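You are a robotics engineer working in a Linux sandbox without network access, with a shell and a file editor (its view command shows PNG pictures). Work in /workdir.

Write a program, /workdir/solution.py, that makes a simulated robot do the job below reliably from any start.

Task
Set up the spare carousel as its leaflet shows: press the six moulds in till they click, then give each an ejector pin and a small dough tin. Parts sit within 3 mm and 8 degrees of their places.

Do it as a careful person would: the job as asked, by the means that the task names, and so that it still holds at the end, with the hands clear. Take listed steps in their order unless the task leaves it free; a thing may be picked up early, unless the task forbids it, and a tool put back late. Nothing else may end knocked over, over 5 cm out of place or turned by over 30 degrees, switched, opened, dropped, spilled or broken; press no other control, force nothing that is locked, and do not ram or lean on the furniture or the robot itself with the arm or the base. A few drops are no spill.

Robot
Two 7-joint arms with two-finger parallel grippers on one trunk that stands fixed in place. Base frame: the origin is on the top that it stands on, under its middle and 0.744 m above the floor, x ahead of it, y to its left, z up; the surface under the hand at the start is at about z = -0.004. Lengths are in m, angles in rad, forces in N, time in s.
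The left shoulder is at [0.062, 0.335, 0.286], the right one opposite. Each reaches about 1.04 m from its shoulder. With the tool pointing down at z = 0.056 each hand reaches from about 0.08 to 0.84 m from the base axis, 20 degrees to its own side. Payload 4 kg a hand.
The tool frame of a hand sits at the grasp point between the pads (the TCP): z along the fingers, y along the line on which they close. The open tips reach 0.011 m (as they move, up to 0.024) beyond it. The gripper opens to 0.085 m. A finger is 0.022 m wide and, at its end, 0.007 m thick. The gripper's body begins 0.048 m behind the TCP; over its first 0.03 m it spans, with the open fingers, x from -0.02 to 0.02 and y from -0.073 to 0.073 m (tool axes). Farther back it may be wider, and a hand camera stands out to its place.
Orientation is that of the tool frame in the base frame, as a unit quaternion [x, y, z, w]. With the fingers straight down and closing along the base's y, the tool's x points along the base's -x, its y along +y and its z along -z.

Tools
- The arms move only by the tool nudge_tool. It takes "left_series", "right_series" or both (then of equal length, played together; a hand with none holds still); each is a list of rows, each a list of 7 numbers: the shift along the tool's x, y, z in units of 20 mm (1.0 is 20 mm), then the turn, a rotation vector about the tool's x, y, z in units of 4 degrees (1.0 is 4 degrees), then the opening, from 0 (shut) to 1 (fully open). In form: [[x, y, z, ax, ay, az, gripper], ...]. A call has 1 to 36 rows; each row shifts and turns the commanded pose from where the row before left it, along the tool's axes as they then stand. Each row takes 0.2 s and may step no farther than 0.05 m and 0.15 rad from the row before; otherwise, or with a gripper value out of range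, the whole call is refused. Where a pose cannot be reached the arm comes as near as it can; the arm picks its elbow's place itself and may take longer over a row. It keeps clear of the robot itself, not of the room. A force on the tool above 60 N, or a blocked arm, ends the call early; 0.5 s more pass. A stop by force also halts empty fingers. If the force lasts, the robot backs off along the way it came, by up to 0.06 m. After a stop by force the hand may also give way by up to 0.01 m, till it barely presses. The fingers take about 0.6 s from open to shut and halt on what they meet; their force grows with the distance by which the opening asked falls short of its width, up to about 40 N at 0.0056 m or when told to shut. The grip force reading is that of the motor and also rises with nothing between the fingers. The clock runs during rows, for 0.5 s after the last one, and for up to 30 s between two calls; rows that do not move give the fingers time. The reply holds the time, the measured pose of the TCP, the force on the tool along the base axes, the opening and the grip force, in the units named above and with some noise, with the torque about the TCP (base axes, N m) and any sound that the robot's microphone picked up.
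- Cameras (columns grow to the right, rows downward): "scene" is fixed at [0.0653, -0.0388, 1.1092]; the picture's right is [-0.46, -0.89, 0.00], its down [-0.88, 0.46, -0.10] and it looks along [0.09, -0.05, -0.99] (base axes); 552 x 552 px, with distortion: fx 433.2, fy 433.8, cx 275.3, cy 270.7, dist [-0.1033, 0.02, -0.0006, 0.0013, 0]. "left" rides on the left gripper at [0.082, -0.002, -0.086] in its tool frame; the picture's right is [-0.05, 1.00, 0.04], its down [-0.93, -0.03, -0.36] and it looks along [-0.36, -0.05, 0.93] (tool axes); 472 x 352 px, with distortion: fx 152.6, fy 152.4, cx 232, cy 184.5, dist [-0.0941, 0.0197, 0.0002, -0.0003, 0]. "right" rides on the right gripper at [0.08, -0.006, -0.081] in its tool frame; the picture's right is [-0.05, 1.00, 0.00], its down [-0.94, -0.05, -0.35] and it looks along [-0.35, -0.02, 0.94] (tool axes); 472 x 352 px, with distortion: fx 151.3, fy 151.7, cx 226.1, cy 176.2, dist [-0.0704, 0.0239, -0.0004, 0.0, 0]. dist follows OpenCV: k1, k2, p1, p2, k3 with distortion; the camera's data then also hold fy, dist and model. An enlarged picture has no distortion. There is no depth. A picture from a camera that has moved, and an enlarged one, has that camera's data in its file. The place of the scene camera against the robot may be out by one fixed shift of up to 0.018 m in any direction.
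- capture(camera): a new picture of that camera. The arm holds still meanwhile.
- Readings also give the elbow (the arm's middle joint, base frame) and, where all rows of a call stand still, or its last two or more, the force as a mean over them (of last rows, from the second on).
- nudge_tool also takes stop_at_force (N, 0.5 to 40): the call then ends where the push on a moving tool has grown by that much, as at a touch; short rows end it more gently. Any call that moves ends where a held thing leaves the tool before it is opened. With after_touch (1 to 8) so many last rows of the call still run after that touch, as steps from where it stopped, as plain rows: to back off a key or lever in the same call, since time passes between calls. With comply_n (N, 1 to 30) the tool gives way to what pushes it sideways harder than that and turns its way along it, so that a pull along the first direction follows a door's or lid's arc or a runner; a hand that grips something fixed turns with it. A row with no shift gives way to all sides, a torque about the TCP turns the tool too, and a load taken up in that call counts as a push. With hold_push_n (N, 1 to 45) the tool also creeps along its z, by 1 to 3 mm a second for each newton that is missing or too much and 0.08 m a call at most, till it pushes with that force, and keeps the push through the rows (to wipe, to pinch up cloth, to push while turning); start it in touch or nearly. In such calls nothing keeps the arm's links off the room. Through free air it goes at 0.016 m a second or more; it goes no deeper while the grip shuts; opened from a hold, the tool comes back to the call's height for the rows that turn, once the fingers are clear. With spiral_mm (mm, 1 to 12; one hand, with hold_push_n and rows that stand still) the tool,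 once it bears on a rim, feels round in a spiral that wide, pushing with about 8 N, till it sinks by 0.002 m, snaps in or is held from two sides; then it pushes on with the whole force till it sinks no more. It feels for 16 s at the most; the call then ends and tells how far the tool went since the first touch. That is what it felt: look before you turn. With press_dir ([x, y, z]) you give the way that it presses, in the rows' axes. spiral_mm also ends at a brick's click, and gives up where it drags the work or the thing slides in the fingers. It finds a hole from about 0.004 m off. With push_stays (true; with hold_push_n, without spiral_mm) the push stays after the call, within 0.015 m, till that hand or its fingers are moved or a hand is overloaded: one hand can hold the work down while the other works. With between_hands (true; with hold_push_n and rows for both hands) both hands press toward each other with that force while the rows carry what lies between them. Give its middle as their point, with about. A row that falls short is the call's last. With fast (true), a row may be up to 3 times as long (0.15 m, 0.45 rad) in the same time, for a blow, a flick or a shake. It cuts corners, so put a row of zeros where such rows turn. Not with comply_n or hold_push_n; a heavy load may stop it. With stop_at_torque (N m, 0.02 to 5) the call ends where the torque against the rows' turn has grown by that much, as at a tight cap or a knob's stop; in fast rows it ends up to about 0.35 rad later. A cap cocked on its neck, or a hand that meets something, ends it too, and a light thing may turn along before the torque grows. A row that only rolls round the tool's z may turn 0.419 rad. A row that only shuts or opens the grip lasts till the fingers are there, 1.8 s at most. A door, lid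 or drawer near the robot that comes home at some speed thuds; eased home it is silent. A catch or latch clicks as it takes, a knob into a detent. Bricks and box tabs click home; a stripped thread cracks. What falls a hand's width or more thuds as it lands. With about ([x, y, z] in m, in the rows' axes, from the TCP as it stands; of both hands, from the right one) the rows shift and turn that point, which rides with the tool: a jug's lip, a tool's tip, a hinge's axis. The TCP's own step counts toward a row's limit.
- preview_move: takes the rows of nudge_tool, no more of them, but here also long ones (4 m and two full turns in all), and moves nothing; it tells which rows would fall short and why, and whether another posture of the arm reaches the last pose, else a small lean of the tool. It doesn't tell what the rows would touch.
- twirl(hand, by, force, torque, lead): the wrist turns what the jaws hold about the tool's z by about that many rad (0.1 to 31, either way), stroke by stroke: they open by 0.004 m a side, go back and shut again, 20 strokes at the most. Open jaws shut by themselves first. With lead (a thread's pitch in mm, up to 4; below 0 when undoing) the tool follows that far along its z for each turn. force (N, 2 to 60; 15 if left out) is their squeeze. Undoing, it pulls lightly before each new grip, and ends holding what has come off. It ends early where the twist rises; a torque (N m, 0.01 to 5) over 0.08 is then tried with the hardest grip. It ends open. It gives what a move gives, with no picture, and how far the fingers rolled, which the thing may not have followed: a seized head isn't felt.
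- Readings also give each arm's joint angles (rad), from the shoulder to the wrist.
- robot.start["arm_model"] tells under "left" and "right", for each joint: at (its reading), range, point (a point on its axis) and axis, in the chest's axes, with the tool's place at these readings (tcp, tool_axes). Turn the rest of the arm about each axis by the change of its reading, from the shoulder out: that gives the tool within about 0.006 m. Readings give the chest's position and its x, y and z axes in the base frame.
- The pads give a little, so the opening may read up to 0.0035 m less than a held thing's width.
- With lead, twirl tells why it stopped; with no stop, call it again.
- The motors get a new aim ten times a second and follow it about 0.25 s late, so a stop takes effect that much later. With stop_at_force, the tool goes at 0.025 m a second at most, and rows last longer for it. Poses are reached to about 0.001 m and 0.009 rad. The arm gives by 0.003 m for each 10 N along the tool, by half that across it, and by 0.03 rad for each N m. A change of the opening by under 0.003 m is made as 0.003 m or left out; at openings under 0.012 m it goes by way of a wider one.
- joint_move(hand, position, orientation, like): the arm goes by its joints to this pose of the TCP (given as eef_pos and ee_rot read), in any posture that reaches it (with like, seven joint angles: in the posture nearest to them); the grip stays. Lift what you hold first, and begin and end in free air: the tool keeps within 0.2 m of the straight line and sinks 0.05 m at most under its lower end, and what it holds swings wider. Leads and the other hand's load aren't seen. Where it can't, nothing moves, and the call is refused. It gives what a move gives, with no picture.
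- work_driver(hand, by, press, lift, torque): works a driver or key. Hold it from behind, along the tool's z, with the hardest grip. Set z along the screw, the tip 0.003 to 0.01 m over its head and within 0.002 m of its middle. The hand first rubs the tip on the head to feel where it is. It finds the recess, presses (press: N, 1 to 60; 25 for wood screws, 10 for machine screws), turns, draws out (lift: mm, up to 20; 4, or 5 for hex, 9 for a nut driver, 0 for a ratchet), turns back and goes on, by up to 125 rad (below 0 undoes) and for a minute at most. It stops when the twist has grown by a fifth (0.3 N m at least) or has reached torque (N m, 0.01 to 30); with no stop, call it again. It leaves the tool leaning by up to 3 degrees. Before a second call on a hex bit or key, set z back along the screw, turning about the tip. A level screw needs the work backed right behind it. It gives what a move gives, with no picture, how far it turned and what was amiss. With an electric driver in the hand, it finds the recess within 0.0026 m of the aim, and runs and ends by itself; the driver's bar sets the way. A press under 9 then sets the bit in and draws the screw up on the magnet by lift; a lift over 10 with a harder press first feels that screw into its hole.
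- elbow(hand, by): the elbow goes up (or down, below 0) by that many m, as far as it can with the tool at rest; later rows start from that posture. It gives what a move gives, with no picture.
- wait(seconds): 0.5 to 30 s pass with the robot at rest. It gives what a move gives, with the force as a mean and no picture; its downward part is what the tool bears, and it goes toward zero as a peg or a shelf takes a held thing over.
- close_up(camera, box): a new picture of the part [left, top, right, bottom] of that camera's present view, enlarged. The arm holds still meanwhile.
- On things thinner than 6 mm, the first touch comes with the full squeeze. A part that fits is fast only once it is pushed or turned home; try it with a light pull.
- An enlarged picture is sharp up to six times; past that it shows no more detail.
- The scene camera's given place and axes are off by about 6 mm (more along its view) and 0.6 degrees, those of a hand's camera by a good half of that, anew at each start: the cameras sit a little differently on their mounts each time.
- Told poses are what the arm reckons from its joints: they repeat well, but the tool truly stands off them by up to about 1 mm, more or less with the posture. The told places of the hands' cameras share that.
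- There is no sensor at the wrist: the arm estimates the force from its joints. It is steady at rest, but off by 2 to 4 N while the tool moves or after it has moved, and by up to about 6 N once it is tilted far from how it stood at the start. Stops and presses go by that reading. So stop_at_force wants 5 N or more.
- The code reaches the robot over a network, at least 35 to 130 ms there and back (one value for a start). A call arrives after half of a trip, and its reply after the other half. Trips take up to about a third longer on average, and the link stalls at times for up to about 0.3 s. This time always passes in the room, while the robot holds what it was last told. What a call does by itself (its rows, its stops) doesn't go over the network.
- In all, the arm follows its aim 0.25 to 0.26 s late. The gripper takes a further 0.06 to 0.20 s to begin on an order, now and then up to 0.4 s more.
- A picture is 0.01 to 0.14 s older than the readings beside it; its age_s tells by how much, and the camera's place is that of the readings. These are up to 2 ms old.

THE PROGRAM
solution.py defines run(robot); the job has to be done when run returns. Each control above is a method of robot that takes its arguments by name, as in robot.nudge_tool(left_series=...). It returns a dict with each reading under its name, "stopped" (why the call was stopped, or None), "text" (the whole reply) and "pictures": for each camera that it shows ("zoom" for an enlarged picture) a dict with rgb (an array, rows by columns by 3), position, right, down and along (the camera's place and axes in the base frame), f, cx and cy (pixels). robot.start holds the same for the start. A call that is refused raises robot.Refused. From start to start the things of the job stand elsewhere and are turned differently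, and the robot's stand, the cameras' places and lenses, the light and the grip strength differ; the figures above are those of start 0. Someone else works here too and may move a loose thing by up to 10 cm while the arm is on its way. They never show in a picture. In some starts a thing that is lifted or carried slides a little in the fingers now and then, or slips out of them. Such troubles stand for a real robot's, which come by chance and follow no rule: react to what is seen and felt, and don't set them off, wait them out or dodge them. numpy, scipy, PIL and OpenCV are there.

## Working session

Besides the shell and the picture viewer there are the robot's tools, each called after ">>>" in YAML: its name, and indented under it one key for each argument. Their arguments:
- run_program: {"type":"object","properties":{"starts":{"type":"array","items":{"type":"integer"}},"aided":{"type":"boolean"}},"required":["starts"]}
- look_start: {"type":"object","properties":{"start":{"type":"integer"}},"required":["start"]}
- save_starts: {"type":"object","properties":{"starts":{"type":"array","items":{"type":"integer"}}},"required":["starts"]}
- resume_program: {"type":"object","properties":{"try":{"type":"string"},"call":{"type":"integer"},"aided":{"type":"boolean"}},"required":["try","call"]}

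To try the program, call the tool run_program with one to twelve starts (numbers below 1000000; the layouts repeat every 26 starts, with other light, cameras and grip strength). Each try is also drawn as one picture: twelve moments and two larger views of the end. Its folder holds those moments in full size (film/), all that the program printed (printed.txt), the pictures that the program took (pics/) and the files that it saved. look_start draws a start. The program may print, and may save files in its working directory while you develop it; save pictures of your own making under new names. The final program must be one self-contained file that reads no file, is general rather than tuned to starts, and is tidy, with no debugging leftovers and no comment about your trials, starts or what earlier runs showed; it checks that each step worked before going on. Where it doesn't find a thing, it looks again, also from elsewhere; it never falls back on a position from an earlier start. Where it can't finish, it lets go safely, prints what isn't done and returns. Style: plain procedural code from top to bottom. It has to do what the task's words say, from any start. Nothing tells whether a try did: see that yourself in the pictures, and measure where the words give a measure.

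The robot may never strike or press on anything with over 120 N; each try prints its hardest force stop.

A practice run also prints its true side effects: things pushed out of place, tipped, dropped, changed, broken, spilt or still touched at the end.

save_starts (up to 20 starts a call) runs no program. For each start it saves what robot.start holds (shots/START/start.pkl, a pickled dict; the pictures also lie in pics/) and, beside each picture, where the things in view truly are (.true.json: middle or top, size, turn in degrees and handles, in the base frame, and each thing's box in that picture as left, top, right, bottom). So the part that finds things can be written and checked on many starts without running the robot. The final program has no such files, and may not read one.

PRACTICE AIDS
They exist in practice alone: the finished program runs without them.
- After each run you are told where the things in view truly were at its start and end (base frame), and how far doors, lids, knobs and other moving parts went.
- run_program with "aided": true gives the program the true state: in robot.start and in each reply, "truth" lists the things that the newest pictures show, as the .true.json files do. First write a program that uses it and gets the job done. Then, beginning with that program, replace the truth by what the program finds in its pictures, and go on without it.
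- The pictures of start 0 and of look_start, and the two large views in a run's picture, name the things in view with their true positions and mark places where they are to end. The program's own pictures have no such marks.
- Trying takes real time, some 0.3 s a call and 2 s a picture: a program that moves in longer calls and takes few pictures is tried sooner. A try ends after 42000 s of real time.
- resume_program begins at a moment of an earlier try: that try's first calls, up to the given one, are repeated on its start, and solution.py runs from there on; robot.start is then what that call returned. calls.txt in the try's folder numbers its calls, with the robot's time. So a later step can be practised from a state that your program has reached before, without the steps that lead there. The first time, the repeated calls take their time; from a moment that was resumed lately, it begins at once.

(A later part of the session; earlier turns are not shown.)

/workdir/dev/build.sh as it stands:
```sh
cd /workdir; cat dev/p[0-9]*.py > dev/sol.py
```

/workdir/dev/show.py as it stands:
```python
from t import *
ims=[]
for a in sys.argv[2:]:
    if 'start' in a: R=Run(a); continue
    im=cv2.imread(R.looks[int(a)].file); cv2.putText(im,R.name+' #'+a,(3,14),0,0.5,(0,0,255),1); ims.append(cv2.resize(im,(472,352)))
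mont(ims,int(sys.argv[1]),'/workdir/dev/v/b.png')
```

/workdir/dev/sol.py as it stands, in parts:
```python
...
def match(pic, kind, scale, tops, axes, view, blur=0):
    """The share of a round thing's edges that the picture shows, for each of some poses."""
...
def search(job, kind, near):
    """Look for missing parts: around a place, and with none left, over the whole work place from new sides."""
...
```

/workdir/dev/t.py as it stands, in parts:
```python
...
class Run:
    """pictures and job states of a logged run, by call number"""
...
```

View /workdir/dev/v/b.png

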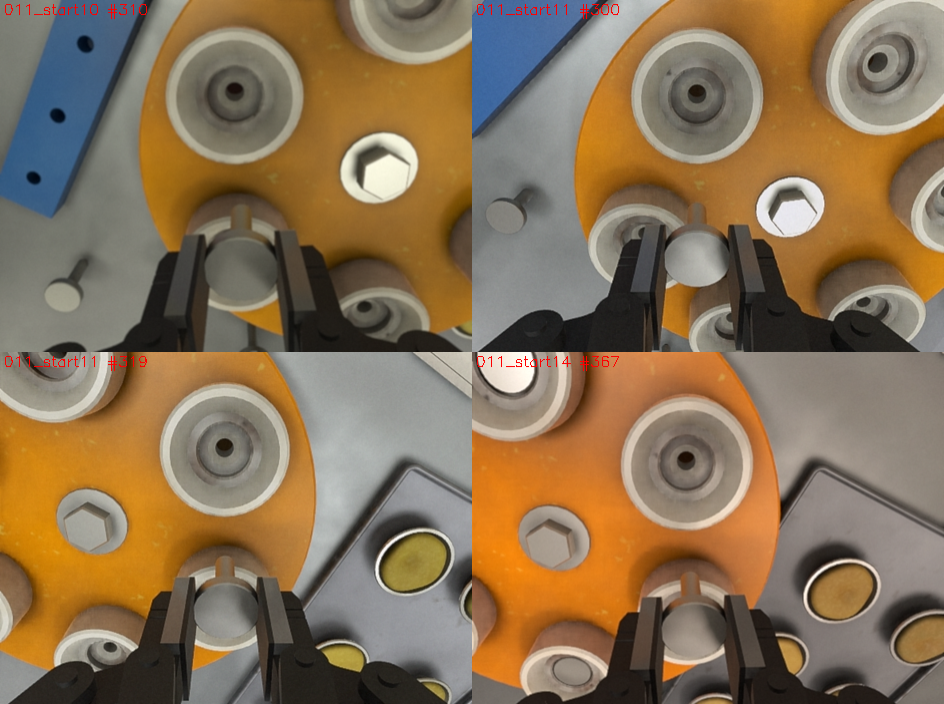

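```bash
cd /workdir/dev && cat > aimstat.py <<'E'
import sys,glob,re,numpy as np
np.set_printoptions(precision=2,suppress=True,linewidth=200)
for d in sorted(sum([glob.glob('/workdir/runs/%s_start*'%r) for r in sys.argv[1:]],[])):
    rows={}
    for l in open(d+'/printed.txt'):
        if l.startswith('PLAN'): kind=l.split()[2]; first=True
        m=re.match(r'   #(\d+) look',l)
        if m: n=m[1]
        if l.startswith('AIM') and first:
            first=False
            v=[np.array(x.split(),float) for x in re.findall(r'\[(.*?)\]',l)]
            sh=float(re.search(r'share (\S+)',l)[1])
            dd=v[1]-v[0]; sight=np.array([-.08,0,.084])+v[0]/1000; sight/=np.linalg.norm(sight); perp=np.array([sight[2],0,-sight[0]])
            rows.setdefault(kind,[]).append("%4.1f/%4.1f/%4.1f/%3.0f"%(dd@sight,dd@perp,dd[1],np.degrees((v[3]-v[2])[0])))
    print(d.split('/')[-1])
    for k in rows: print('  %-5s'%k,' | '.join(rows[k]))
E
python3 aimstat.py 010 011
```

```text
010_start0
  mould  0.0/-0.0/-0.1/ -0 | -0.6/ 0.3/-0.2/ -0 | -0.0/-0.2/-0.2/ -0 | -0.3/ 0.1/-0.2/ -0 | -0.1/-0.2/ 0.1/ -0 |  0.0/-0.2/ 0.2/ -0
  pin    1.2/-0.1/ 0.1/  1 |  0.1/ 0.0/-0.9/  1 |  0.9/ 0.1/ 0.5/  1 |  0.8/ 0.1/ 0.2/  1
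010_start20
  mould  0.0/-0.6/ 0.4/ -0 | -0.3/ 0.4/ 0.8/  0 |  0.6/-0.2/ 0.5/ -0 |  0.0/ 0.4/ 0.6/ -0 | -0.2/-0.3/ 0.6/ -0 |  0.1/ 0.4/ 0.8/ -0
  pin   -0.2/-0.1/ 0.2/  1 | -0.1/-0.1/ 0.9/  1 | -0.3/ 0.2/ 0.4/  1 |  0.9/ 0.1/ 0.5/  1 | -0.1/-0.3/-0.1/  0 |  0.8/-0.2/ 0.5/  1
  tin    8.8/ 0.6/-0.1/  3 | 11.7/-0.8/-1.1/ -1 |  4.4/-0.4/ 0.7/  0 | 18.9/-1.0/-1.8/  1 |  7.2/-0.7/ 0.2/ -2
010_start3
  mould -0.7/-0.1/-0.1/ -0 | -0.2/-0.4/-0.3/ -0 | -0.3/-0.4/-0.4/ -0 | -0.4/-0.2/-0.1/ -0 |  0.0/-0.6/ 0.0/ -0 | -0.9/-0.2/-0.3/ -0
  pin   -0.1/-0.1/ 0.3/  1 | -0.0/-0.1/-0.0/  1 | -0.1/ 0.1/-0.1/  1 | -0.0/ 0.2/-0.3/  1 | -0.0/-0.3/-0.0/  1
011_start1
  mould  0.0/-0.1/ 0.6/ -0 | -0.0/-0.4/ 0.6/ -1 | -0.1/ 0.1/ 0.5/ -0 | -0.7/-0.1/ 0.7/ -1 |  0.3/ 0.1/-0.3/ -0 | -0.3/ 0.3/ 0.1/ -0
  pin    1.1/ 0.3/ 0.1/  1 |  0.7/ 0.2/-0.1/  1 |  0.8/-0.3/ 0.1/  1 |  1.2/ 0.2/ 0.2/  1 |  2.7/ 0.0/ 0.2/ -0
  tin    1.8/ 0.1/ 0.4/  2 |  1.5/ 0.4/ 0.8/  2 |  1.8/ 1.6/ 0.5/ -4 |  3.1/ 0.5/-0.2/ -1 |  0.3/ 0.2/ 0.0/  0
011_start10
  mould  0.1/-0.3/-0.1/ -0 |  0.4/ 0.0/ 0.2/ -0 | -0.0/-0.2/-0.1/ -0 | -0.1/-0.1/-0.3/ -1 |  0.5/ 0.1/-0.3/ -0 | -0.2/ 0.1/-0.1/ -0
  pin    3.4/-0.4/-0.3/ 32
011_start11
  mould  0.3/-0.1/-0.2/ -0 |  0.4/-0.2/ 0.1/ -0 | -0.4/-0.2/ 0.3/ -1 |  0.1/ 0.2/ 0.0/ -0 |  0.0/ 0.3/ 0.1/ -0 | -0.2/ 0.3/ 0.0/ -0
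  pin    1.0/ 0.0/ 0.0/  1 | -1.5/-1.6/ 0.2/ 31
011_start12
  mould  1.8/ 0.8/-0.4/ -0 |  1.4/-0.6/-0.3/  0 |  1.1/ 0.5/-0.5/ -0 |  1.4/ 0.0/-0.4/  0 |  1.1/ 0.0/-0.3/ -0 |  1.8/-0.1/-0.1/  0
  pin    0.1/ 0.2/ 0.8/  1 |  0.8/ 0.1/ 0.5/  1 |  3.2/ 0.4/-0.3/  2 |  2.8/ 0.2/ 0.0/  1 |  3.3/ 0.0/-0.0/  1
  tin    0.2/ 0.1/ 0.7/  0 |  0.1/ 0.0/ 0.5/  0 |  0.1/ 0.4/ 0.7/  0 |  7.0/ 0.4/ 1.3/  3 |  0.5/ 0.3/ 1.0/  0
011_start13
  mould  0.6/ 0.1/ 0.2/ -0 |  0.3/ 0.1/ 0.3/ -0 |  0.4/ 0.4/ 0.3/ -0 |  0.1/ 0.5/ 0.4/ -0 | -0.1/-0.1/ 0.8/ -0
011_start14
  mould -0.8/-0.6/ 1.2/ -1 | -1.1/-0.5/ 1.2/ -1 | -1.3/-0.6/ 1.6/ -1 | -0.4/-0.3/ 0.5/ -0 |  0.1/ 0.3/ 0.3/  0 | -0.0/-0.0/ 0.8/  0
  pin    1.0/ 0.0/ 0.8/  1 |  0.4/ 0.3/ 0.7/  1 |  0.3/ 0.1/ 0.6/  1 |  0.4/ 0.4/ 0.7/  1 |  9.6/-0.1/ 0.3/ 33
011_start2
  mould -0.5/-0.1/-0.1/ -0 | -0.2/ 0.1/ 0.4/ -0 | -0.4/-0.0/-0.3/ -0 | -0.6/-0.3/-0.2/ -0 |  0.0/-0.2/-0.1/ -0 | -0.2/-0.1/ 0.3/  0
  pin    1.0/ 0.1/ 0.1/  1 |  0.7/-0.0/ 0.3/  1 |  0.8/ 0.0/ 0.4/  1 |  0.7/-0.1/ 0.3/  1 |  0.1/ 0.6/ 0.3/  1 |  1.5/-0.0/ 0.2/  1
  tin    0.7/ 0.7/ 0.4/  1 |  2.6/ 0.7/ 0.5/ -1 |  1.7/-0.5/ 0.4/  1 |  1.4/ 0.2/ 0.2/  1 |  2.7/ 1.4/ 0.4/ -2 |  2.2/ 1.1/-0.0/ -4
011_start4
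  mould  0.4/ 0.4/ 0.9/ -1 | -0.0/ 0.3/ 0.8/ -0 | -0.1/ 0.3/ 1.4/ -1 |  0.6/-0.3/ 0.7/  0 |  0.4/ 0.3/ 0.7/ -0 | -1.1/-0.1/ 0.2/ -0
  pin    0.5/ 0.1/ 0.6/  1 |  0.3/-0.4/ 0.5/  2 | -0.2/-0.4/ 0.4/  1 | -0.8/-0.3/ 0.2/  1 |  0.3/-0.3/ 0.5/  1 | -0.6/-0.3/ 0.6/  1
  tin   -0.2/-0.2/ 0.5/  0 | -1.0/-0.2/ 0.6/  0 | -0.6/-0.2/ 0.3/  1 | -1.2/ 0.2/ 0.6/  0 |  4.7/-0.1/-0.2/  2 |  8.8/-0.9/-0.3/  1
011_start5
  mould -0.3/ 0.1/-0.2/ -0 | -0.0/-0.3/-0.4/ -0 |  0.1/ 0.1/-0.4/ -0 | -0.3/-0.2/-0.6/ -0 | -0.3/-0.4/-0.1/ -0 |  0.4/ 0.1/ 0.1/ -0
  pin    0.6/ 0.9/ 0.1/  1 |  1.3/-0.4/ 0.3/  1 |  1.2/-0.0/ 0.2/  1 |  1.7/ 0.4/-0.4/  1 |  0.8/ 0.2/ 0.1/  1 |  0.9/ 0.7/-0.3/  1
  tin    0.2/ 0.1/-0.4/  1 |  0.1/ 0.4/-0.2/  1 | -0.3/ 0.1/-0.3/  1 |  0.3/ 0.2/-0.2/  1 | 12.4/-0.5/ 0.5/ -1 |  7.2/ 0.2/-1.0/  2
011_start6
  mould  0.0/-0.0/ 0.1/ -0 | -0.5/-0.3/ 0.2/ -0 | -0.0/ 0.0/-0.1/ -0 | -0.0/-0.2/-0.0/ -1 | -0.4/-0.3/-0.3/ -0 | -0.0/-0.1/-0.0/ -0
```

```bash
cd /workdir/dev && grep -h -B4 -A2 "thud" ../runs/0{09,10,11}_start*/printed.txt | cut -c1-250 | grep -v AGAIN; grep -B1 -h "^AIM" ../runs/011_start5/printed.txt | tail -5 | cut -c1-30; grep -B1 -h "^AIM" ../runs/011_start4/printed.txt | tail -8 | cut -c1-30; grep -B1 -h "^AIM" ../runs/010_start20/printed.txt | tail -14 | cut -c1-30
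```

```text
   #248 348 l nudge n2 d[ 3.   0.1 17.6] g75.9  -> [0.2999 0.3095 0.0544] F[-2.7, 0.7, -1.6] op 76.3/0 q3 -0.01 
   #249 349 l nudge n5 d[ 3.4  0.4 16.9] g75.9 {'stop_at_force': 6} -> [0.2995 0.3085 0.0369] F[0.4, -0.2, 1.8] op 76.3/0 q3 0.00 
   #250 350 l nudge n2 d[0. 0. 0.] g48.9  -> [0.2995 0.3086 0.037 ] F[-0.2, 0.0, 1.1] op 62.0/44 q3 0.00 
   #251 353 l nudge n11 d[-20.3  -0.8 -98.1] g48.9  -> [0.3007 0.3095 0.1372] F[0.0, 0.2, -2.7] op 62.0/44 q3 0.00 
   #252 355 l jm [ 0.4222 -0.0298  0.1779] q [ 0.77  0.74  0.    1.21 -0.02  1.4  -0.07] -> [0.3909 0.216  0.1549] F[2.1, 1.9, -0.9] op 49.6/0 q3 -0.00 ['heard: thud', 'stopped (left hand): the held thing left the tool; the commanded pose is now the 
TRAVEL FAILED #252 left [ 0.4222 -0.0298  0.1779]
PUT FAILED #252
--
   #154 237 l nudge n2 d[-1.1  0.3 17.2] g71.8  -> [0.4171 0.2373 0.0521] F[-0.8, -0.8, 1.4] op 72.3/0 q3 0.01 
   #155 238 l nudge n5 d[ 0.5 -0.5 17.8] g71.8 {'stop_at_force': 6} -> [0.418  0.2374 0.0348] F[-0.4, -0.8, 1.4] op 72.3/0 q3 0.01 
   #156 240 l nudge n2 d[0. 0. 0.] g44.8  -> [0.4188 0.2374 0.0347] F[0.2, -0.4, 1.1] op 55.2/35 q3 0.01 
   #157 242 l nudge n7 d[ -1.2  -0.1 -94.2] g44.8  -> [0.4166 0.238  0.1291] F[0.9, -0.5, -0.3] op 55.2/36 q3 0.01 
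   #158 244 l jm [ 0.2305 -0.066   0.1293] q [ 1.16  0.5   0.    1.83 -0.    0.81  0.06] -> [0.3344 0.0264 0.1299] F[0.8, -0.1, 1.1] op 45.6/0 q3 -0.02 ['heard: thud', 'stopped (left hand): the held thing left the tool; the commanded pose is now the 
TRAVEL FAILED #158 left [ 0.2305 -0.066   0.1293]
PUT FAILED #158
--
   #273 404 r nudge n2 d[ 0.3  0.2 16.7] g71.8  -> [0.0973 0.1676 0.0521] F[-0.3, 2.4, 0.6] op 72.0/0 q3 -0.00 
   #274 406 r nudge n5 d[-0.3 -0.1 17.8] g71.8 {'stop_at_force': 6} -> [0.0968 0.1677 0.034 ] F[0.5, 4.3, -0.5] op 72.0/0 q3 -0.01 
   #275 407 r nudge n2 d[0. 0. 0.] g44.8  -> [0.0968 0.1675 0.0351] F[0.2, 5.5, -0.6] op 55.2/37 q3 -0.01 
   #276 409 r nudge n7 d[  0.3   0.2 -93.8] g44.8  -> [0.0967 0.1682 0.1289] F[0.4, 1.5, -0.9] op 46.1/0 q3 -0.01 ['heard: thud']
TAKE FAILED #276 mould  | pin 54,84(0.54) 65,-101(0.58) 166,74(0.45) 514,-231(0.39) 152,-96(0.62) 120,-11(0.44) 435,102(0.54) | tin 261,-303(0.58) 305,-349(0.66) 374,-444(0.67) 387,-347(0.72) 303,-429(0.73) 220,-398(0.64)
SEARCH #276 mould [ 0.0967  0.1682 -0.0064]
   #524 look
AIM held exp [-0.4976  0.     
--
   #544 look
AIM held exp [ 0.4096  0.     
   #473 look
AIM held exp [ 0.078  -0.     
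--
   #494 look
AIM held exp [-0.4984  0.     
--
   #520 look
AIM held exp [ 0.432   0.     
   #480 look
AIM held exp [ 0.1367 -0.     
--
   #548 look
AIM held exp [-0.3006  0.     
--
   #615 look
AIM held exp [ 0.0321 -0.     
--
   #680 look
AIM held exp [-0.4816 -0.     
--
   #749 look
AIM held exp [ 0.6599  0.     
```

```bash
cd /workdir/dev && python3 show.py 3 011_start5 524 544 011_start4 473 494 520 010_start20 680
```

```text
(no output)
```

View /workdir/dev/v/b.png

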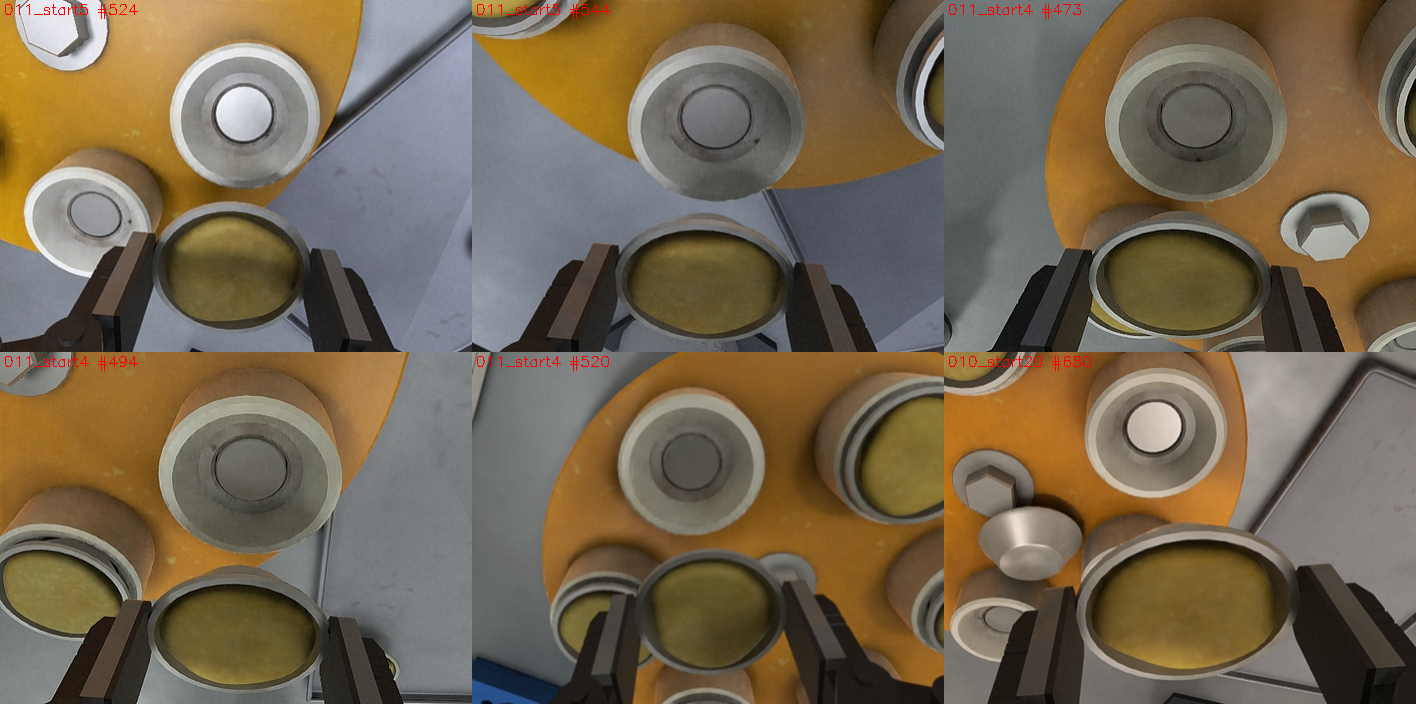

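```bash
cd /workdir/dev && for s in 1 2 10 12 13 4; do echo == $s; grep -B9 -A2 "AGAIN GONE" ../runs/011_start$s/printed.txt | cut -c1-170; done | head -90; grep -B14 "TAKE FAILED" ../runs/011_start4/printed.txt | cut -c1-170
```

```text
== 1
   #357 527 l jm [0.3226 0.4845 0.3695] q [-0.53  0.01  0.05  1.65 -0.05  1.52 -0.29] -> [0.3225 0.4837 0.3696] F[0.2, 0.3, -0.1] op 39.2/0 q3 -0.33 
   #358 530 l jm [0.3442 0.2029 0.3694] q [ 0.34  0.06  0.02  1.61 -0.11  1.57 -0.57] -> [0.3442 0.2029 0.3698] F[-0.2, 0.6, 1.1] op 39.2/0 q3 0.01 
   #359 533 l jm [0.1237 0.0178 0.37  ] q [ 1.22  0.1   0.    1.57 -0.16  1.61 -0.86] -> [0.1236 0.0175 0.3695] F[0.0, -0.2, 1.1] op 39.2/0 q3 -0.04 
   #360 536 l jm [ 0.1768 -0.2431  0.1492] q [ 1.28  0.88  0.    1.03 -0.17  1.37 -0.89] -> [ 0.1765 -0.243   0.1492] F[-0.1, -0.2, 0.7] op 39.2/0 q3 -0.02 
   #361 look
  AGAIN d [-0.3617  1.7651  0.08  ] 0.53
   #362 538 l nudge n5 d[ 0.9  1.7 48.2] g38.8  -> [ 0.1675 -0.2415  0.1015] F[0.7, 0.4, 1.1] op 39.2/0 q3 -0.02 
   #363 540 l nudge n5 d[ 3.6  0.1 17.3] g38.8 {'stop_at_force': 6} -> [ 0.1676 -0.2414  0.084 ] F[1.0, -0.1, 0.3] op 39.2/0 q3 -0.02 
   #364 look
  AGAIN GONE
   #365 542 l nudge n5 d[-12.8   0.2 -59.4] g38.8  -> [ 0.1672 -0.2409  0.1456] F[-0.5, 1.4, -1.4] op 39.2/0 q3 -0.02 
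TAKE FAILED #365 mould  | pin 357,492(0.38) 450,18(0.78) 858,-219(0.41) | tin 460,-310(0.52) 363,-346(0.51) 504,-398(0.49) 422,-427(0.54) 294,-385(0.53) 328,-449(0.62)
--
   #381 576 l nudge n4 d[ 13.6   0.1 -63.6] g31.8  -> [ 0.4325 -0.1176  0.161 ] F[0.2, -0.4, -1.0] op 32.0/0 q3 0.00 
   #382 577 l nudge n2 d[-29.9   0.3 -16.1] g31.8  -> [ 0.411  -0.092   0.1704] F[0.1, -0.2, 0.8] op 32.0/0 q3 -0.00 
   #383 look
SEATED pin [-0.55 -0.75  0.  ] 0.58 [ 0.8992 -1.0015 12.2307] [-0.0285  0.0034  0.9996] 0.58
PLAN #383 pin [2, 2, 1, 2, 2, 2] left [0.3577 0.4929 0.0342] seat 2 lean 12 cost 1.39
   #384 578 l nudge n2 d[0. 0. 0.] g38.8  -> [ 0.4114 -0.0921  0.1702] F[-0.4, 0.3, 1.7] op 38.9/0 q3 0.00 
   #385 583 l jm [0.5042 0.2225 0.1508] q [ 0.28  0.5   0.    1.73  0.08  0.88 -1.29] -> [0.504  0.2225 0.1509] F[-1.4, -0.4, 0.4] op 38.9/0 q3 0.02 
   #386 587 l jm [0.3917 0.4805 0.1442] q [-0.32  0.46  0.    1.88  0.16  0.98 -2.57] -> [0.3917 0.4806 0.1445] F[0.1, -1.1, 1.4] op 38.9/0 q3 0.04 
   #387 look
  AGAIN GONE
   #388 589 l nudge n3 d[31.9 -0.1  6.5] g38.8  -> [0.3616 0.4914 0.1441] F[-1.9, -1.0, 0.5] op 38.9/0 q3 0.06 
TAKE FAILED #388 mould  | pin 858,-219(0.41) | tin 460,-310(0.52) 363,-346(0.51) 504,-398(0.49) 422,-427(0.54) 294,-385(0.53) 328,-449(0.62)
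== 2
   #330 468 r nudge n4 d[  0.    0.1 -65. ] g32.7  -> [ 0.4081 -0.5194  0.156 ] F[-0.5, 0.1, -1.8] op 33.3/0 q3 0.03 
   #331 469 r nudge n1 d[-11.7   0.  -15.6] g32.7  -> [ 0.3987 -0.5137  0.1715] F[0.9, 0.1, -0.2] op 33.3/0 q3 0.03 
   #332 look
SEATED pin [ 0.  -0.5  0. ] 0.66 [ 0.5035 -0.7798  1.837 ] [0.0049 0.0087 1.    ] 0.67
PLAN #332 pin [2, 2, 2, 2, 2, 1] right [0.3293 0.0059 0.0309] seat 5 lean 0 cost 0.48
   #333 471 r nudge n2 d[0. 0. 0.] g39.7  -> [ 0.3987 -0.5139  0.1713] F[1.4, 0.7, -1.1] op 40.3/0 q3 0.03 
   #334 473 r jm [ 0.4545 -0.2492  0.1592] q [ 0.21  0.4   0.01  1.88 -0.01  0.86 -0.19] -> [ 0.4543 -0.2483  0.1595] F[-2.2, -0.3, 0.4] op 40.3/0 q3 0.01 
   #335 476 r jm [ 0.3189 -0.0001  0.1459] q [ 0.91  0.45  0.    1.84 -0.    0.84 -0.38] -> [0.3182 0.0003 0.1458] F[1.8, -2.0, 2.8] op 40.3/0 q3 -0.01 
   #336 look
  AGAIN GONE
   #337 477 r nudge n1 d[12.5  0.7  0.4] g39.7  -> [0.3299 0.0051 0.1445] F[-0.7, -1.6, 0.8] op 40.3/0 q3 -0.01 
TAKE FAILED #337 mould  | pin 451,-44(0.39) 617,-255(0.64) | tin 420,-929(0.53) 321,-926(0.55) 335,-856(0.57) 414,-813(0.58) 532,-900(0.59) 529,-814(0.78)
== 10
PLAN #229 mould [0, 0, 1, 1, 1, 1] left [0.192  0.1248 0.0308] seat 0 lean -12 cost 0.19
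   #230 346 l nudge n2 d[0. 0. 0.] g73.9  -> [ 0.3268 -0.2796  0.1764] F[1.0, -1.7, -1.0] op 74.5/0 q3 -0.04 
   #231 349 l jm [ 0.2929 -0.1099  0.1619] q [ 1.08  0.65 -0.02  1.43  0.02  1.17  0.13] -> [ 0.2932 -0.11    0.1625] F[1.6, 0.2, -1.2] op 74.5/0 q3 -0.03 
   #232 352 l jm [0.198  0.1145 0.1369] q [1.01 0.31 0.   2.17 0.01 0.87 0.03] -> [0.1979 0.1147 0.1377] F[-0.2, -1.1, -1.2] op 74.5/0 q3 -0.02 
   #233 look
  AGAIN d [-0.4619 -0.5037  0.0976] 0.68
   #234 354 l nudge n5 d[ 0.8 -0.5 49. ] g73.9  -> [0.1941 0.1229 0.0887] F[0.7, 0.1, -0.1] op 74.5/0 q3 -0.02 
   #235 356 l nudge n5 d[ 3.2  0.3 16.8] g73.9 {'stop_at_force': 6} -> [0.1933 0.1229 0.0717] F[0.0, -0.2, -1.8] op 74.5/0 q3 -0.02 
   #236 look
  AGAIN GONE
   #237 358 l nudge n5 d[-13.   -0.3 -61.6] g73.9  -> [0.1932 0.1229 0.1352] F[-0.5, -0.3, -2.8] op 74.5/0 q3 -0.03 
TAKE FAILED #237 mould 64,138(0.65) | pin 445,187(0.59) 471,130(0.59) 208,11(0.79) 125,-109(0.60) 163,-171(0.52) 154,-248(0.55) | tin 385,-340(0.65) 405,-416(0.74) 279,-3
== 12
SEATED pin [ 0.05 -0.85  0.  ] 0.63 [ 0.5552 -0.6086  1.7259] [-0.0063  0.0195  0.9998] 0.65
PLAN #450 pin [2, 2, 1, 1, 1, 0] right [ 0.0922 -0.1029  0.0321] seat 2 lean -12 cost 0.92
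   #451 689 r nudge n2 d[0. 0. 0.] g36.9  -> [ 0.3586 -0.2469  0.1706] F[0.5, 0.9, 1.4] op 37.2/0 q3 -0.01 
   #452 692 r jm [ 0.1042 -0.0986  0.1472] q [ 1.18  0.2   0.    2.29 -0.21  0.81 -0.67] -> [ 0.1042 -0.0992  0.1472] F[1.7, 0.6, -1.1] op 37.2/0 q3 -0.05 
   #453 look
  AGAIN d [-0.765  -0.0256  0.1624] 0.46
   #454 694 r nudge n5 d[ 0.4 -0.5 48.3] g36.9  -> [ 0.0949 -0.1016  0.0997] F[0.1, -0.8, -1.4] op 37.2/0 q3 -0.07 
   #455 696 r nudge n5 d[ 3.6  0.3 17.4] g36.9 {'stop_at_force': 6} -> [ 0.0956 -0.1022  0.0823] F[0.9, -0.8, 1.4] op 37.2/0 q3 -0.08 
   #456 look
  AGAIN GONE
   #457 697 r nudge n4 d[-11.5  -0.4 -51.7] g36.9  -> [ 0.0946 -0.1012  0.1348] F[0.9, 0.3, -0.6] op 37.2/0 q3 -0.07 
TAKE FAILED #457 mould  | pin 163,-200(0.44) 154,-250(0.55) 155,-154(0.64) | tin 240,-634(0.52) 257,-549(0.56) 202,-513(0.53) 106,-572(0.54) 152,-614(0.54) 109,-498(0.49)
== 13
   #246 369 r nudge n2 d[0. 0. 0.] g71.2  -> [ 0.3256 -0.2697  0.2496] F[-0.5, -0.8, 0.1] op 72.2/0 q3 -0.55 
   #247 372 r jm [ 0.2962 -0.0702  0.2182] q [ 0.55  0.21 -0.28  1.94  0.    0.99 -0.99] -> [ 0.2952 -0.0703  0.2177] F[0.5, -0.1, 1.4] op 72.2/0 q3 -0.27 
   #248 375 r jm [0.1126 0.0826 0.1645] q [ 1.44  0.42  0.    1.83 -0.    0.9  -0.4 ] -> [0.1115 0.0825 0.1647] F[-0.4, -0.4, 0.2] op 72.2/0 q3 -0.03 
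   #249 376 r jm [0.1194 0.136  0.1345] q [ 1.44  0.56  0.    1.69 -0.    0.89 -0.4 ] -> [0.1189 0.1365 0.1341] F[0.8, 0.1, 0.0] op 72.2/0 q3 -0.03 
   #250 look
  AGAIN d [-0.0423  0.9768 -0.0001] 0.67
   #251 379 r nudge n5 d[11.9  1.6 46.6] g71.2  -> [0.1263 0.1459 0.0879] F[0.6, 0.2, 0.0] op 72.2/0 q3 -0.03 
   #252 380 r nudge n5 d[-0.1 -0.1 18.4] g71.2 {'stop_at_force': 6} -> [0.1264 0.146  0.0689] F[-0.1, -0.7, 0.1] op 72.2/0 q3 -0.03 
   #253 look
  AGAIN GONE
   #254 382 r nudge n4 d[ -0.3  -0.2 -59.2] g71.2  -> [0.1259 0.145  0.1293] F[-0.2, 0.5, -1.0] op 72.2/0 q3 -0.03 
TAKE FAILED #254 mould 560,-10(0.56) | pin 158,22(0.83) 46,-160(0.67) 490,-58(0.83) 441,-96(0.85) 199,-144(0.61) 708,-359(0.48) 422,-156(0.61) | tin 277,-534(0.70) 254,-6
== 4
   #172 259 l nudge n2 d[0. 0. 0.] g72.3  -> [ 0.3458 -0.1237  0.1757] F[1.1, 0.3, 0.8] op 72.0/0 q3 -0.00 
   #173 262 l jm [0.4786 0.17   0.1567] q [ 0.36  0.49 -0.    1.73  0.    0.92  0.16] -> [0.4785 0.1704 0.1573] F[0.5, 0.4, 1.3] op 72.0/0 q3 -0.01 
   #174 264 l jm [0.3929 0.4236 0.1372] q [-0.27  0.34  0.    2.09  0.    0.72  0.27] -> [0.3925 0.4238 0.1369] F[-0.2, 1.2, 0.3] op 72.0/0 q3 0.02 
   #175 look
  AGAIN d [-0.4815 -0.4524 -0.0037] 0.67
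   #176 266 l nudge n5 d[11.8 -0.4 46.7] g72.3  -> [0.4045 0.4243 0.0902] F[0.6, 0.3, 0.5] op 72.0/0 q3 0.02 
   #177 268 l nudge n5 d[-0.1  0.3 18. ] g72.3 {'stop_at_force': 6} -> [0.4045 0.4238 0.0727] F[-0.5, 0.0, 0.3] op 72.0/0 q3 0.02 
   #178 look
  AGAIN d [ 0.2356  0.123  -0.0012] 0.68
   #179 269 l nudge n2 d[ 0.1 -0.1 17.5] g72.3  -> [0.4049 0.424  0.0547] F[1.1, -0.1, 0.4] op 72.0/0 q3 0.01 
   #180 270 l nudge n5 d[-0.3  0.  17.5] g72.3 {'stop_at_force': 6} -> [0.4047 0.4239 0.038 ] F[0.0, -1.5, -0.1] op 72.0/0 q3 0.01 
   #181 272 l nudge n2 d[0. 0. 0.] g45.3  -> [0.4047 0.424  0.038 ] F[-0.2, -1.5, -0.4] op 55.2/38 q3 0.01 
   #182 273 l nudge n2 d[0. 0. 0.] g72.3  -> [0.4047 0.424  0.0379] F[-0.2, -1.7, -0.6] op 72.9/0 q3 0.01 
   #183 275 l nudge n7 d[  0.    0.3 -94.7] g72.3  -> [0.4042 0.4236 0.1327] F[0.1, -0.1, -0.4] op 72.9/0 q3 0.01 
TAKE FAILED #183 mould 104,123(0.62) 167,271(0.57) 253,225(0.54) 404,423(0.68) | pin 116,-2(0.72) 220,51(0.79) 90,-118(0.57) 472,76(0.66) 434,65(0.73) 197,-169(0.57) | ti
```

```bash
cd /workdir/dev && python3 show.py 3 011_start1 361 364 011_start2 336 011_start10 233 236 011_start13 253 011_start12 453 456 011_start13 250
```

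```text
(no output)
```

View /workdir/dev/v/b.png

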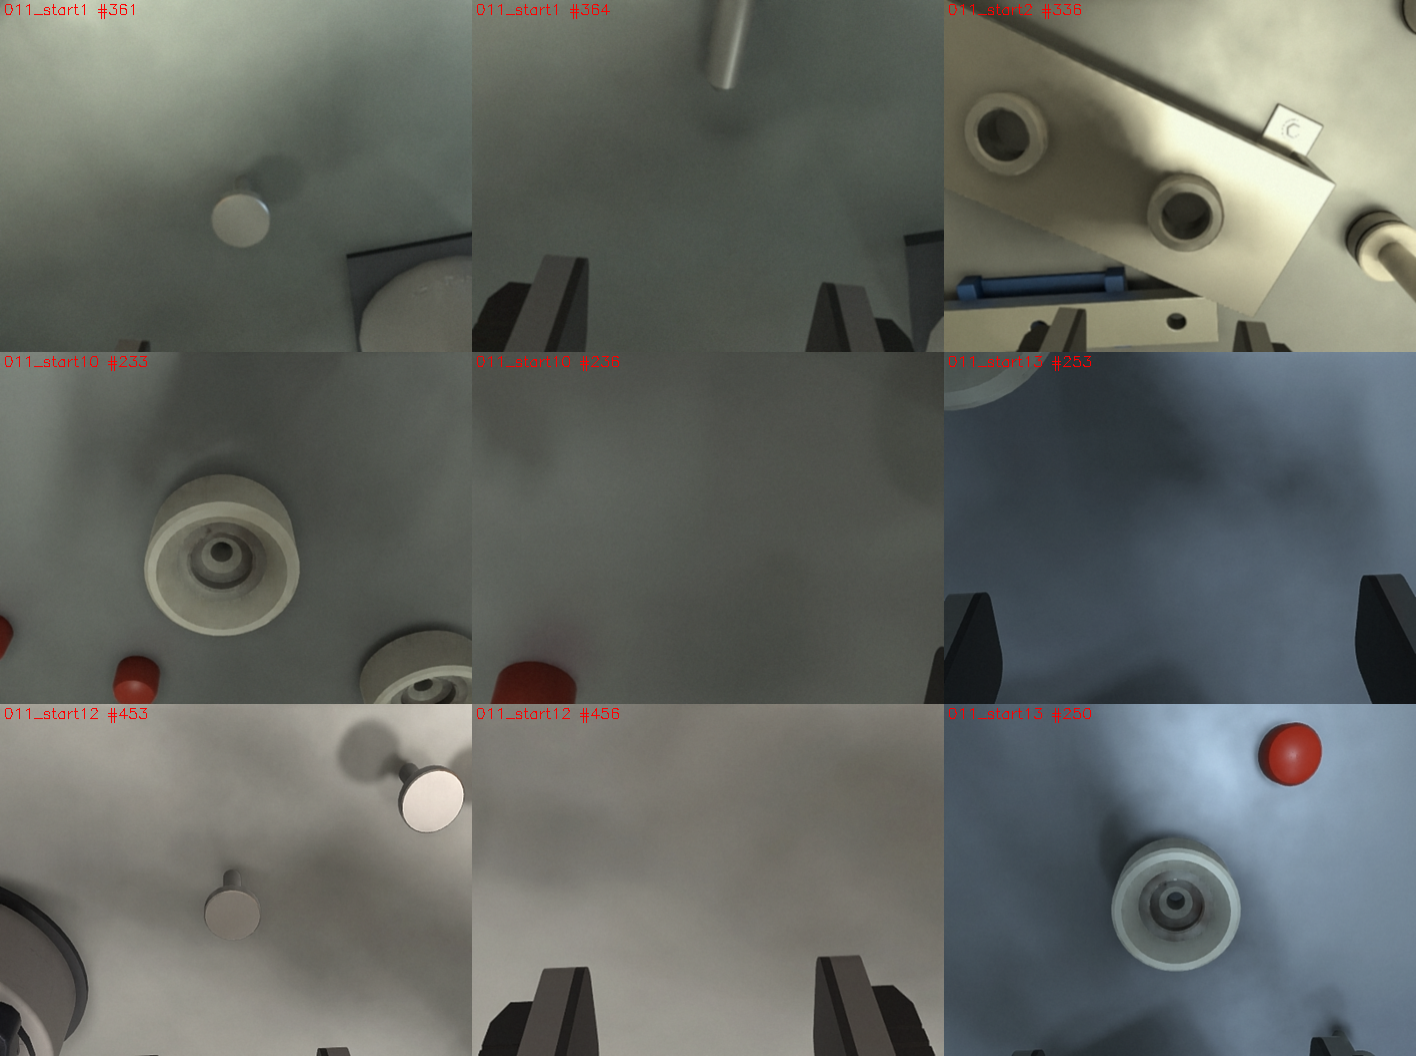

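```bash
cd /workdir/dev && python3 - <<'E'
from t import *
for r,n in (('011_start12',457),('011_start1',365),('011_start13',254),('010_start3',0)):
    R=Run(r)
    if not n: n=[int(re.search(r'#(\d+)',l)[1]) for l in R.log if l.startswith('SEARCH')][0]
    print(r,[k for k in R.looks if k>n][:4])
E
grep -B8 -A3 "TAKE FAILED" ../runs/010_start3/printed.txt | cut -c1-220 | head -30;  grep -B6 -A2 "FAILED" ../runs/010_start20/printed.txt | cut -c1-220 | sed -n 10,40p
```

```text
011_start12 [465, 467, 469, 472]
011_start1 [367, 370, 376, 383]
011_start13 [257, 259, 262, 265]
010_start3 [331, 333, 335, 339]
   #322 472 r nudge n6 d[-16.5   0.3  55.4] g39.9  -> [ 0.1534 -0.409   0.1037] F[-0.2, 1.5, -0.8] op 39.9/0 q3 -0.01 
   #323 473 r nudge n5 d[ 9.2 -0.1 15.5] g39.9 {'stop_at_force': 6} -> [ 0.1534 -0.4088  0.0854] F[0.9, 1.6, 1.5] op 39.9/0 q3 -0.00 
   #324 look
  AGAIN d [ 0.211  -0.2552 -0.1332] 0.55
   #325 474 r nudge n2 d[ 8.9 -0.2 14.2] g39.9  -> [ 0.1532 -0.4084  0.0695] F[1.1, 0.4, -0.7] op 39.9/0 q3 0.01 
   #326 476 r nudge n5 d[10.2 -0.  15.8] g39.9 {'stop_at_force': 6} -> [ 0.1534 -0.4085  0.0498] F[1.3, 0.8, -0.2] op 39.9/0 q3 0.01 
   #327 478 r nudge n2 d[0. 0. 0.] g16.9  -> [ 0.1533 -0.4083  0.0499] F[1.4, 1.2, 0.1] op 24.3/43 q3 0.00 
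   #328 479 r nudge n11 d[-53.2   0.1 -85.7] g16.9  -> [ 0.1538 -0.409   0.1054] F[0.4, 1.8, -1.5] op 17.1/0 q3 0.00 ['stopped in row 7 (right hand): the held thing left the tool; the commanded pose is now the measured o
TAKE FAILED #328 mould  | pin  | tin 367,-1025(0.51) 305,-951(0.55) 362,-906(0.57) 250,-850(0.58) 449,-931(0.61) 219,-940(0.77)
SEARCH #328 pin [ 0.1538 -0.409  -0.0021]
   #329 481 r jm [ 0.2665 -0.5041  0.25  ] q [-0.7  -0.02 -0.    2.08 -0.    1.08 -0.  ] -> [ 0.267  -0.5042  0.2507] F[1.2, 0.8, -0.7] op 17.1/0 q3 0.06 
   #330 483 r nudge n2 d[0. 0. 0.] g85.0  -> [ 0.2668 -0.504   0.2496] F[0.8, 0.7, -0.3] op 85.2/0 q3 0.06 
--
   #351 look
   #352 look
PLAN #352 pin [2, 2, 2, 1, 2, 2] right [ 0.1367 -0.4524  0.0384] seat 3 lean -22 cost 0.94
   #353 522 r nudge n2 d[0. 0. 0.] g39.9  -> [ 0.1582 -0.6967  0.3699] F[0.5, 0.3, 0.1] op 39.6/0 q3 0.06 
   #354 527 r jm [ 0.1532 -0.4809  0.1493] q [-1.03  0.27  0.    2.26 -0.01  1.   -0.01] -> [ 0.1535 -0.4811  0.1492] F[2.6, 0.6, 0.3] op 39.6/0 q3 0.03 
   #355 look
  AGAIN GONE
   #356 528 r nudge n3 d[-25.8   0.1   7.2] g39.9  -> [ 0.1394 -0.458   0.1522] F[2.1, -0.6, -0.5] op 39.6/0 q3 0.03 
TAKE FAILED #356 mould  | pin  | tin 448,-931(0.68) 358,-906(0.56) 364,-1025(0.56) 303,-952(0.58) 248,-850(0.61) 218,-940(0.68)
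SEARCH #356 pin [ 0.1394 -0.458  -0.0021]
   #357 530 r jm [ 0.2023 -0.5596  0.25  ] q [-1.02 -0.02 -0.    2.08 -0.    1.08 -0.  ] -> [ 0.2024 -0.5598  0.2504] F[0.6, 0.9, 0.0] op 39.6/0 q3 0.04 
   #358 531 r nudge n2 d[0. 0. 0.] g85.0  -> [ 0.2023 -0.5596  0.2502] F[0.5, 0.9, 0.2] op 84.9/0 q3 0.04 
--
   #378 look
   #379 look
PLAN #379 pin [2, 2, 2, 1, 2, 2] right [ 0.1367 -0.4524  0.0384] seat 3 lean -22 cost 0.94
   #380 570 r nudge n2 d[0. 0. 0.] g39.9  -> [ 0.1582 -0.6972  0.37  ] F[1.1, 0.6, 0.4] op 40.5/0 q3 0.05 
   #253 357 l jm [0.3673 0.2241 0.25  ] q [0.33 0.11 0.   1.94 0.   1.09 0.  ] -> [0.3673 0.2241 0.2505] F[-0.1, 0.5, -2.2] op 49.6/0 q3 -0.03 
--
PLAN #279 pin [1, 1, 1, 1, 1, 1] left [0.2232 0.0814 0.0362] seat 4 lean 0 cost 0.10
   #280 390 l nudge n2 d[0. 0. 0.] g40.2  -> [ 0.4049 -0.0153  0.1784] F[-0.7, 0.4, -1.0] op 40.0/0 q3 -0.03 
   #281 393 l jm [0.2172 0.0918 0.1512] q [0.99 0.19 0.   2.24 0.   0.71 0.06] -> [0.2169 0.0916 0.151 ] F[-1.1, 0.4, 1.1] op 40.0/0 q3 -0.08 
   #282 look
  AGAIN GONE
   #283 394 l nudge n2 d[12.  -0.4 -0.2] g40.2  -> [0.2232 0.0822 0.151 ] F[-2.1, -0.2, -1.9] op 40.0/0 q3 -0.03 
TAKE FAILED #283 mould  | pin 80,145(0.55) 128,160(0.60) 90,-58(0.70) 579,232(0.54) 172,-109(0.58) | tin 334,-281(0.71) 426,-332(0.62) 401,-267(0.74) 240,-266(0.71) 317,-352(0.75) 249,-369(0.71)
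SEARCH #283 pin [ 0.2232  0.0822 -0.0047]
   #284 397 l jm [0.3722 0.2796 0.2169] q [ 0.14  0.13 -0.02  2.03  0.    0.97  0.04] -> [0.3722 0.2795 0.2171] F[-0.9, -0.9, -0.6] op 40.0/0 q3 0.04 
--
  AGAIN d [ 0.0867  0.2681 -0.0011] 0.81
   #413 590 r nudge n2 d[ 0.7  0.5 16.5] g71.4  -> [ 0.3347 -0.2818  0.0503] F[-0.3, -2.0, -0.2] op 71.6/0 q3 0.01 
   #414 592 r nudge n5 d[-0.  -0.1 18.1] g71.4 {'stop_at_force': 6} -> [ 0.3349 -0.2822  0.0328] F[1.5, -2.8, 0.6] op 71.6/0 q3 0.01 
   #415 593 r nudge n2 d[0. 0. 0.] g53.4  -> [ 0.335  -0.2822  0.0329] F[1.4, -2.9, 0.8] op 56.1/21 q3 0.01 
   #416 595 r nudge n10 d[ -0.2  -0.3 -99.3] g53.4  -> [ 0.3349 -0.2823  0.1324] F[-0.2, -3.1, -0.5] op 56.1/21 q3 -0.00 
   #417 598 r jm [ 0.252  -0.0048  0.1951] q [1.04 0.3  0.   1.9  0.   0.95 0.01] -> [ 0.2765 -0.0326  0.1864] F[1.6, -2.0, -0.6] op 53.6/0 q3 -0.01 ['stopped (right hand): the held thing left the tool; the commanded pos
TRAVEL FAILED #417 right [ 0.252  -0.0048  0.1951]
PUT FAILED #417
SEARCH #417 tin [ 0.2765 -0.0326 -0.0047]
   #418 601 r jm [ 0.4136 -0.284   0.2479] q [ 0.12  0.18 -0.01  1.86  0.01  1.1   0.03] -> [ 0.4131 -0.2841  0.2478] F[1.1, -0.8, 0.2] op 53.6/0 q3 0.00 
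```

```bash
cd /workdir/dev && python3 - <<'E'
from t import *
R=Run('010_start20'); print([k for k in R.looks if k>283][:4],[k for k in R.looks if k>417][:4])
E
python3 show.py 3 011_start12 465 467 011_start1 367 370 011_start13 257 010_start3 331 335 010_start20 282 420
```

```text
[291, 294, 297, 303] [425, 427, 429, 432]Traceback (most recent call last):
  File "/workdir/dev/show.py", line 5, in <module>
    im=cv2.imread(R.looks[int(a)].file); cv2.putText(im,R.name+' #'+a,(3,14),0,0.5,(0,0,255),1); ims.append(cv2.resize(im,(472,352)))
                  ~~~~~~~^^^^^^^^
KeyError: 420
```

View /workdir/dev/v/b.png

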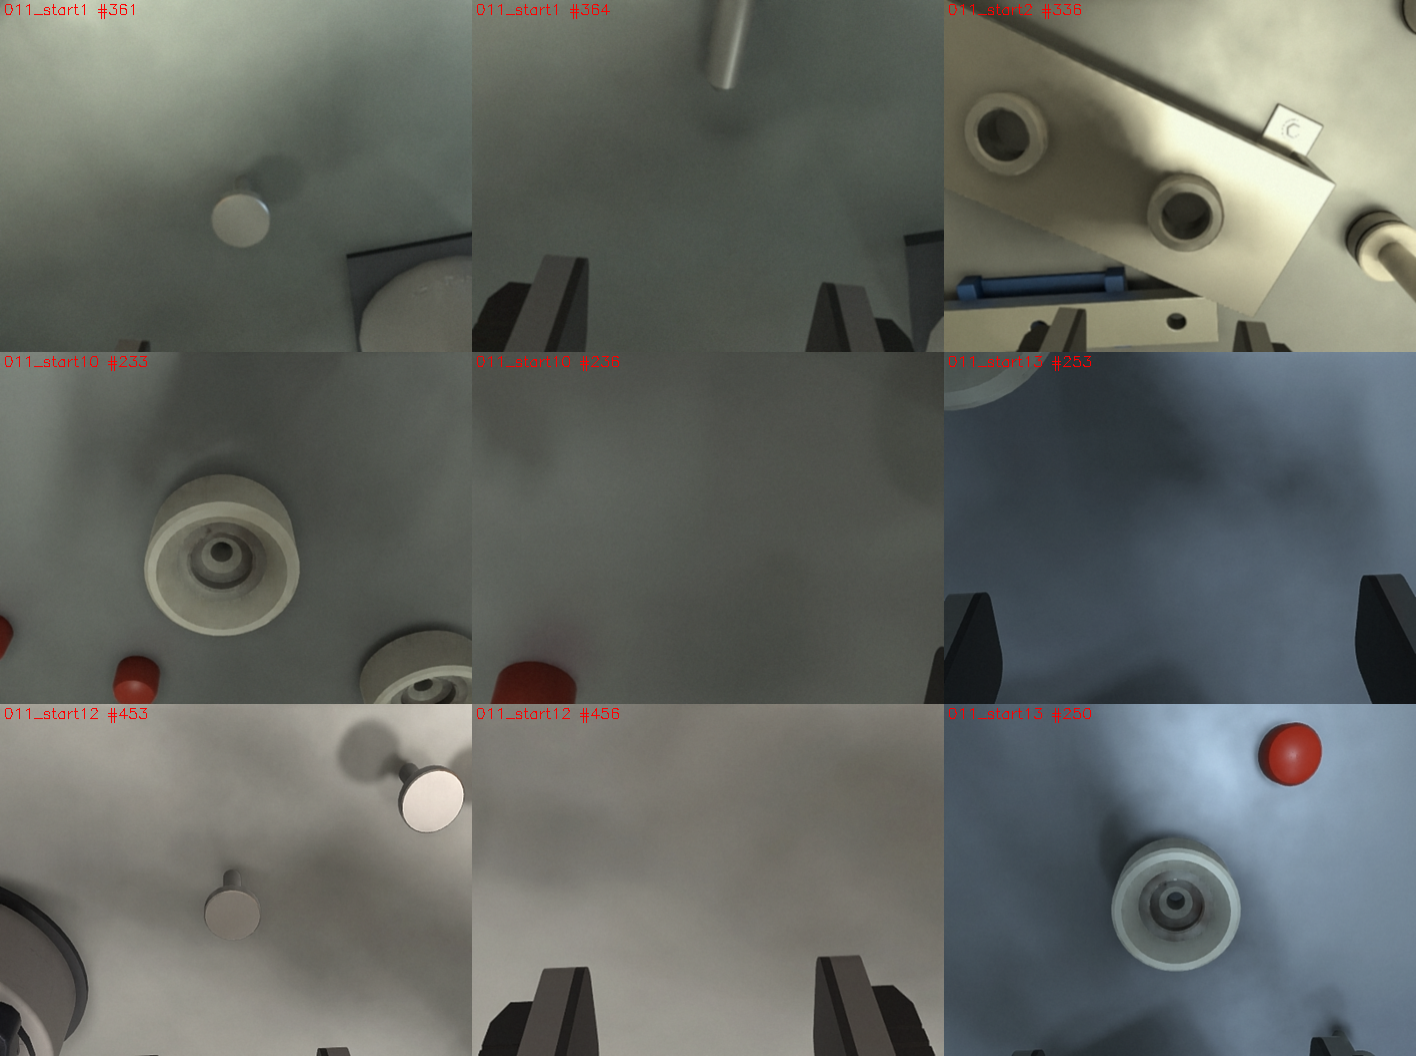

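```bash
cd /workdir/dev && python3 show.py 3 011_start12 465 467 011_start1 367 370 011_start13 257 010_start3 331 335 010_start20 291 425
```

```text
(no output)
```

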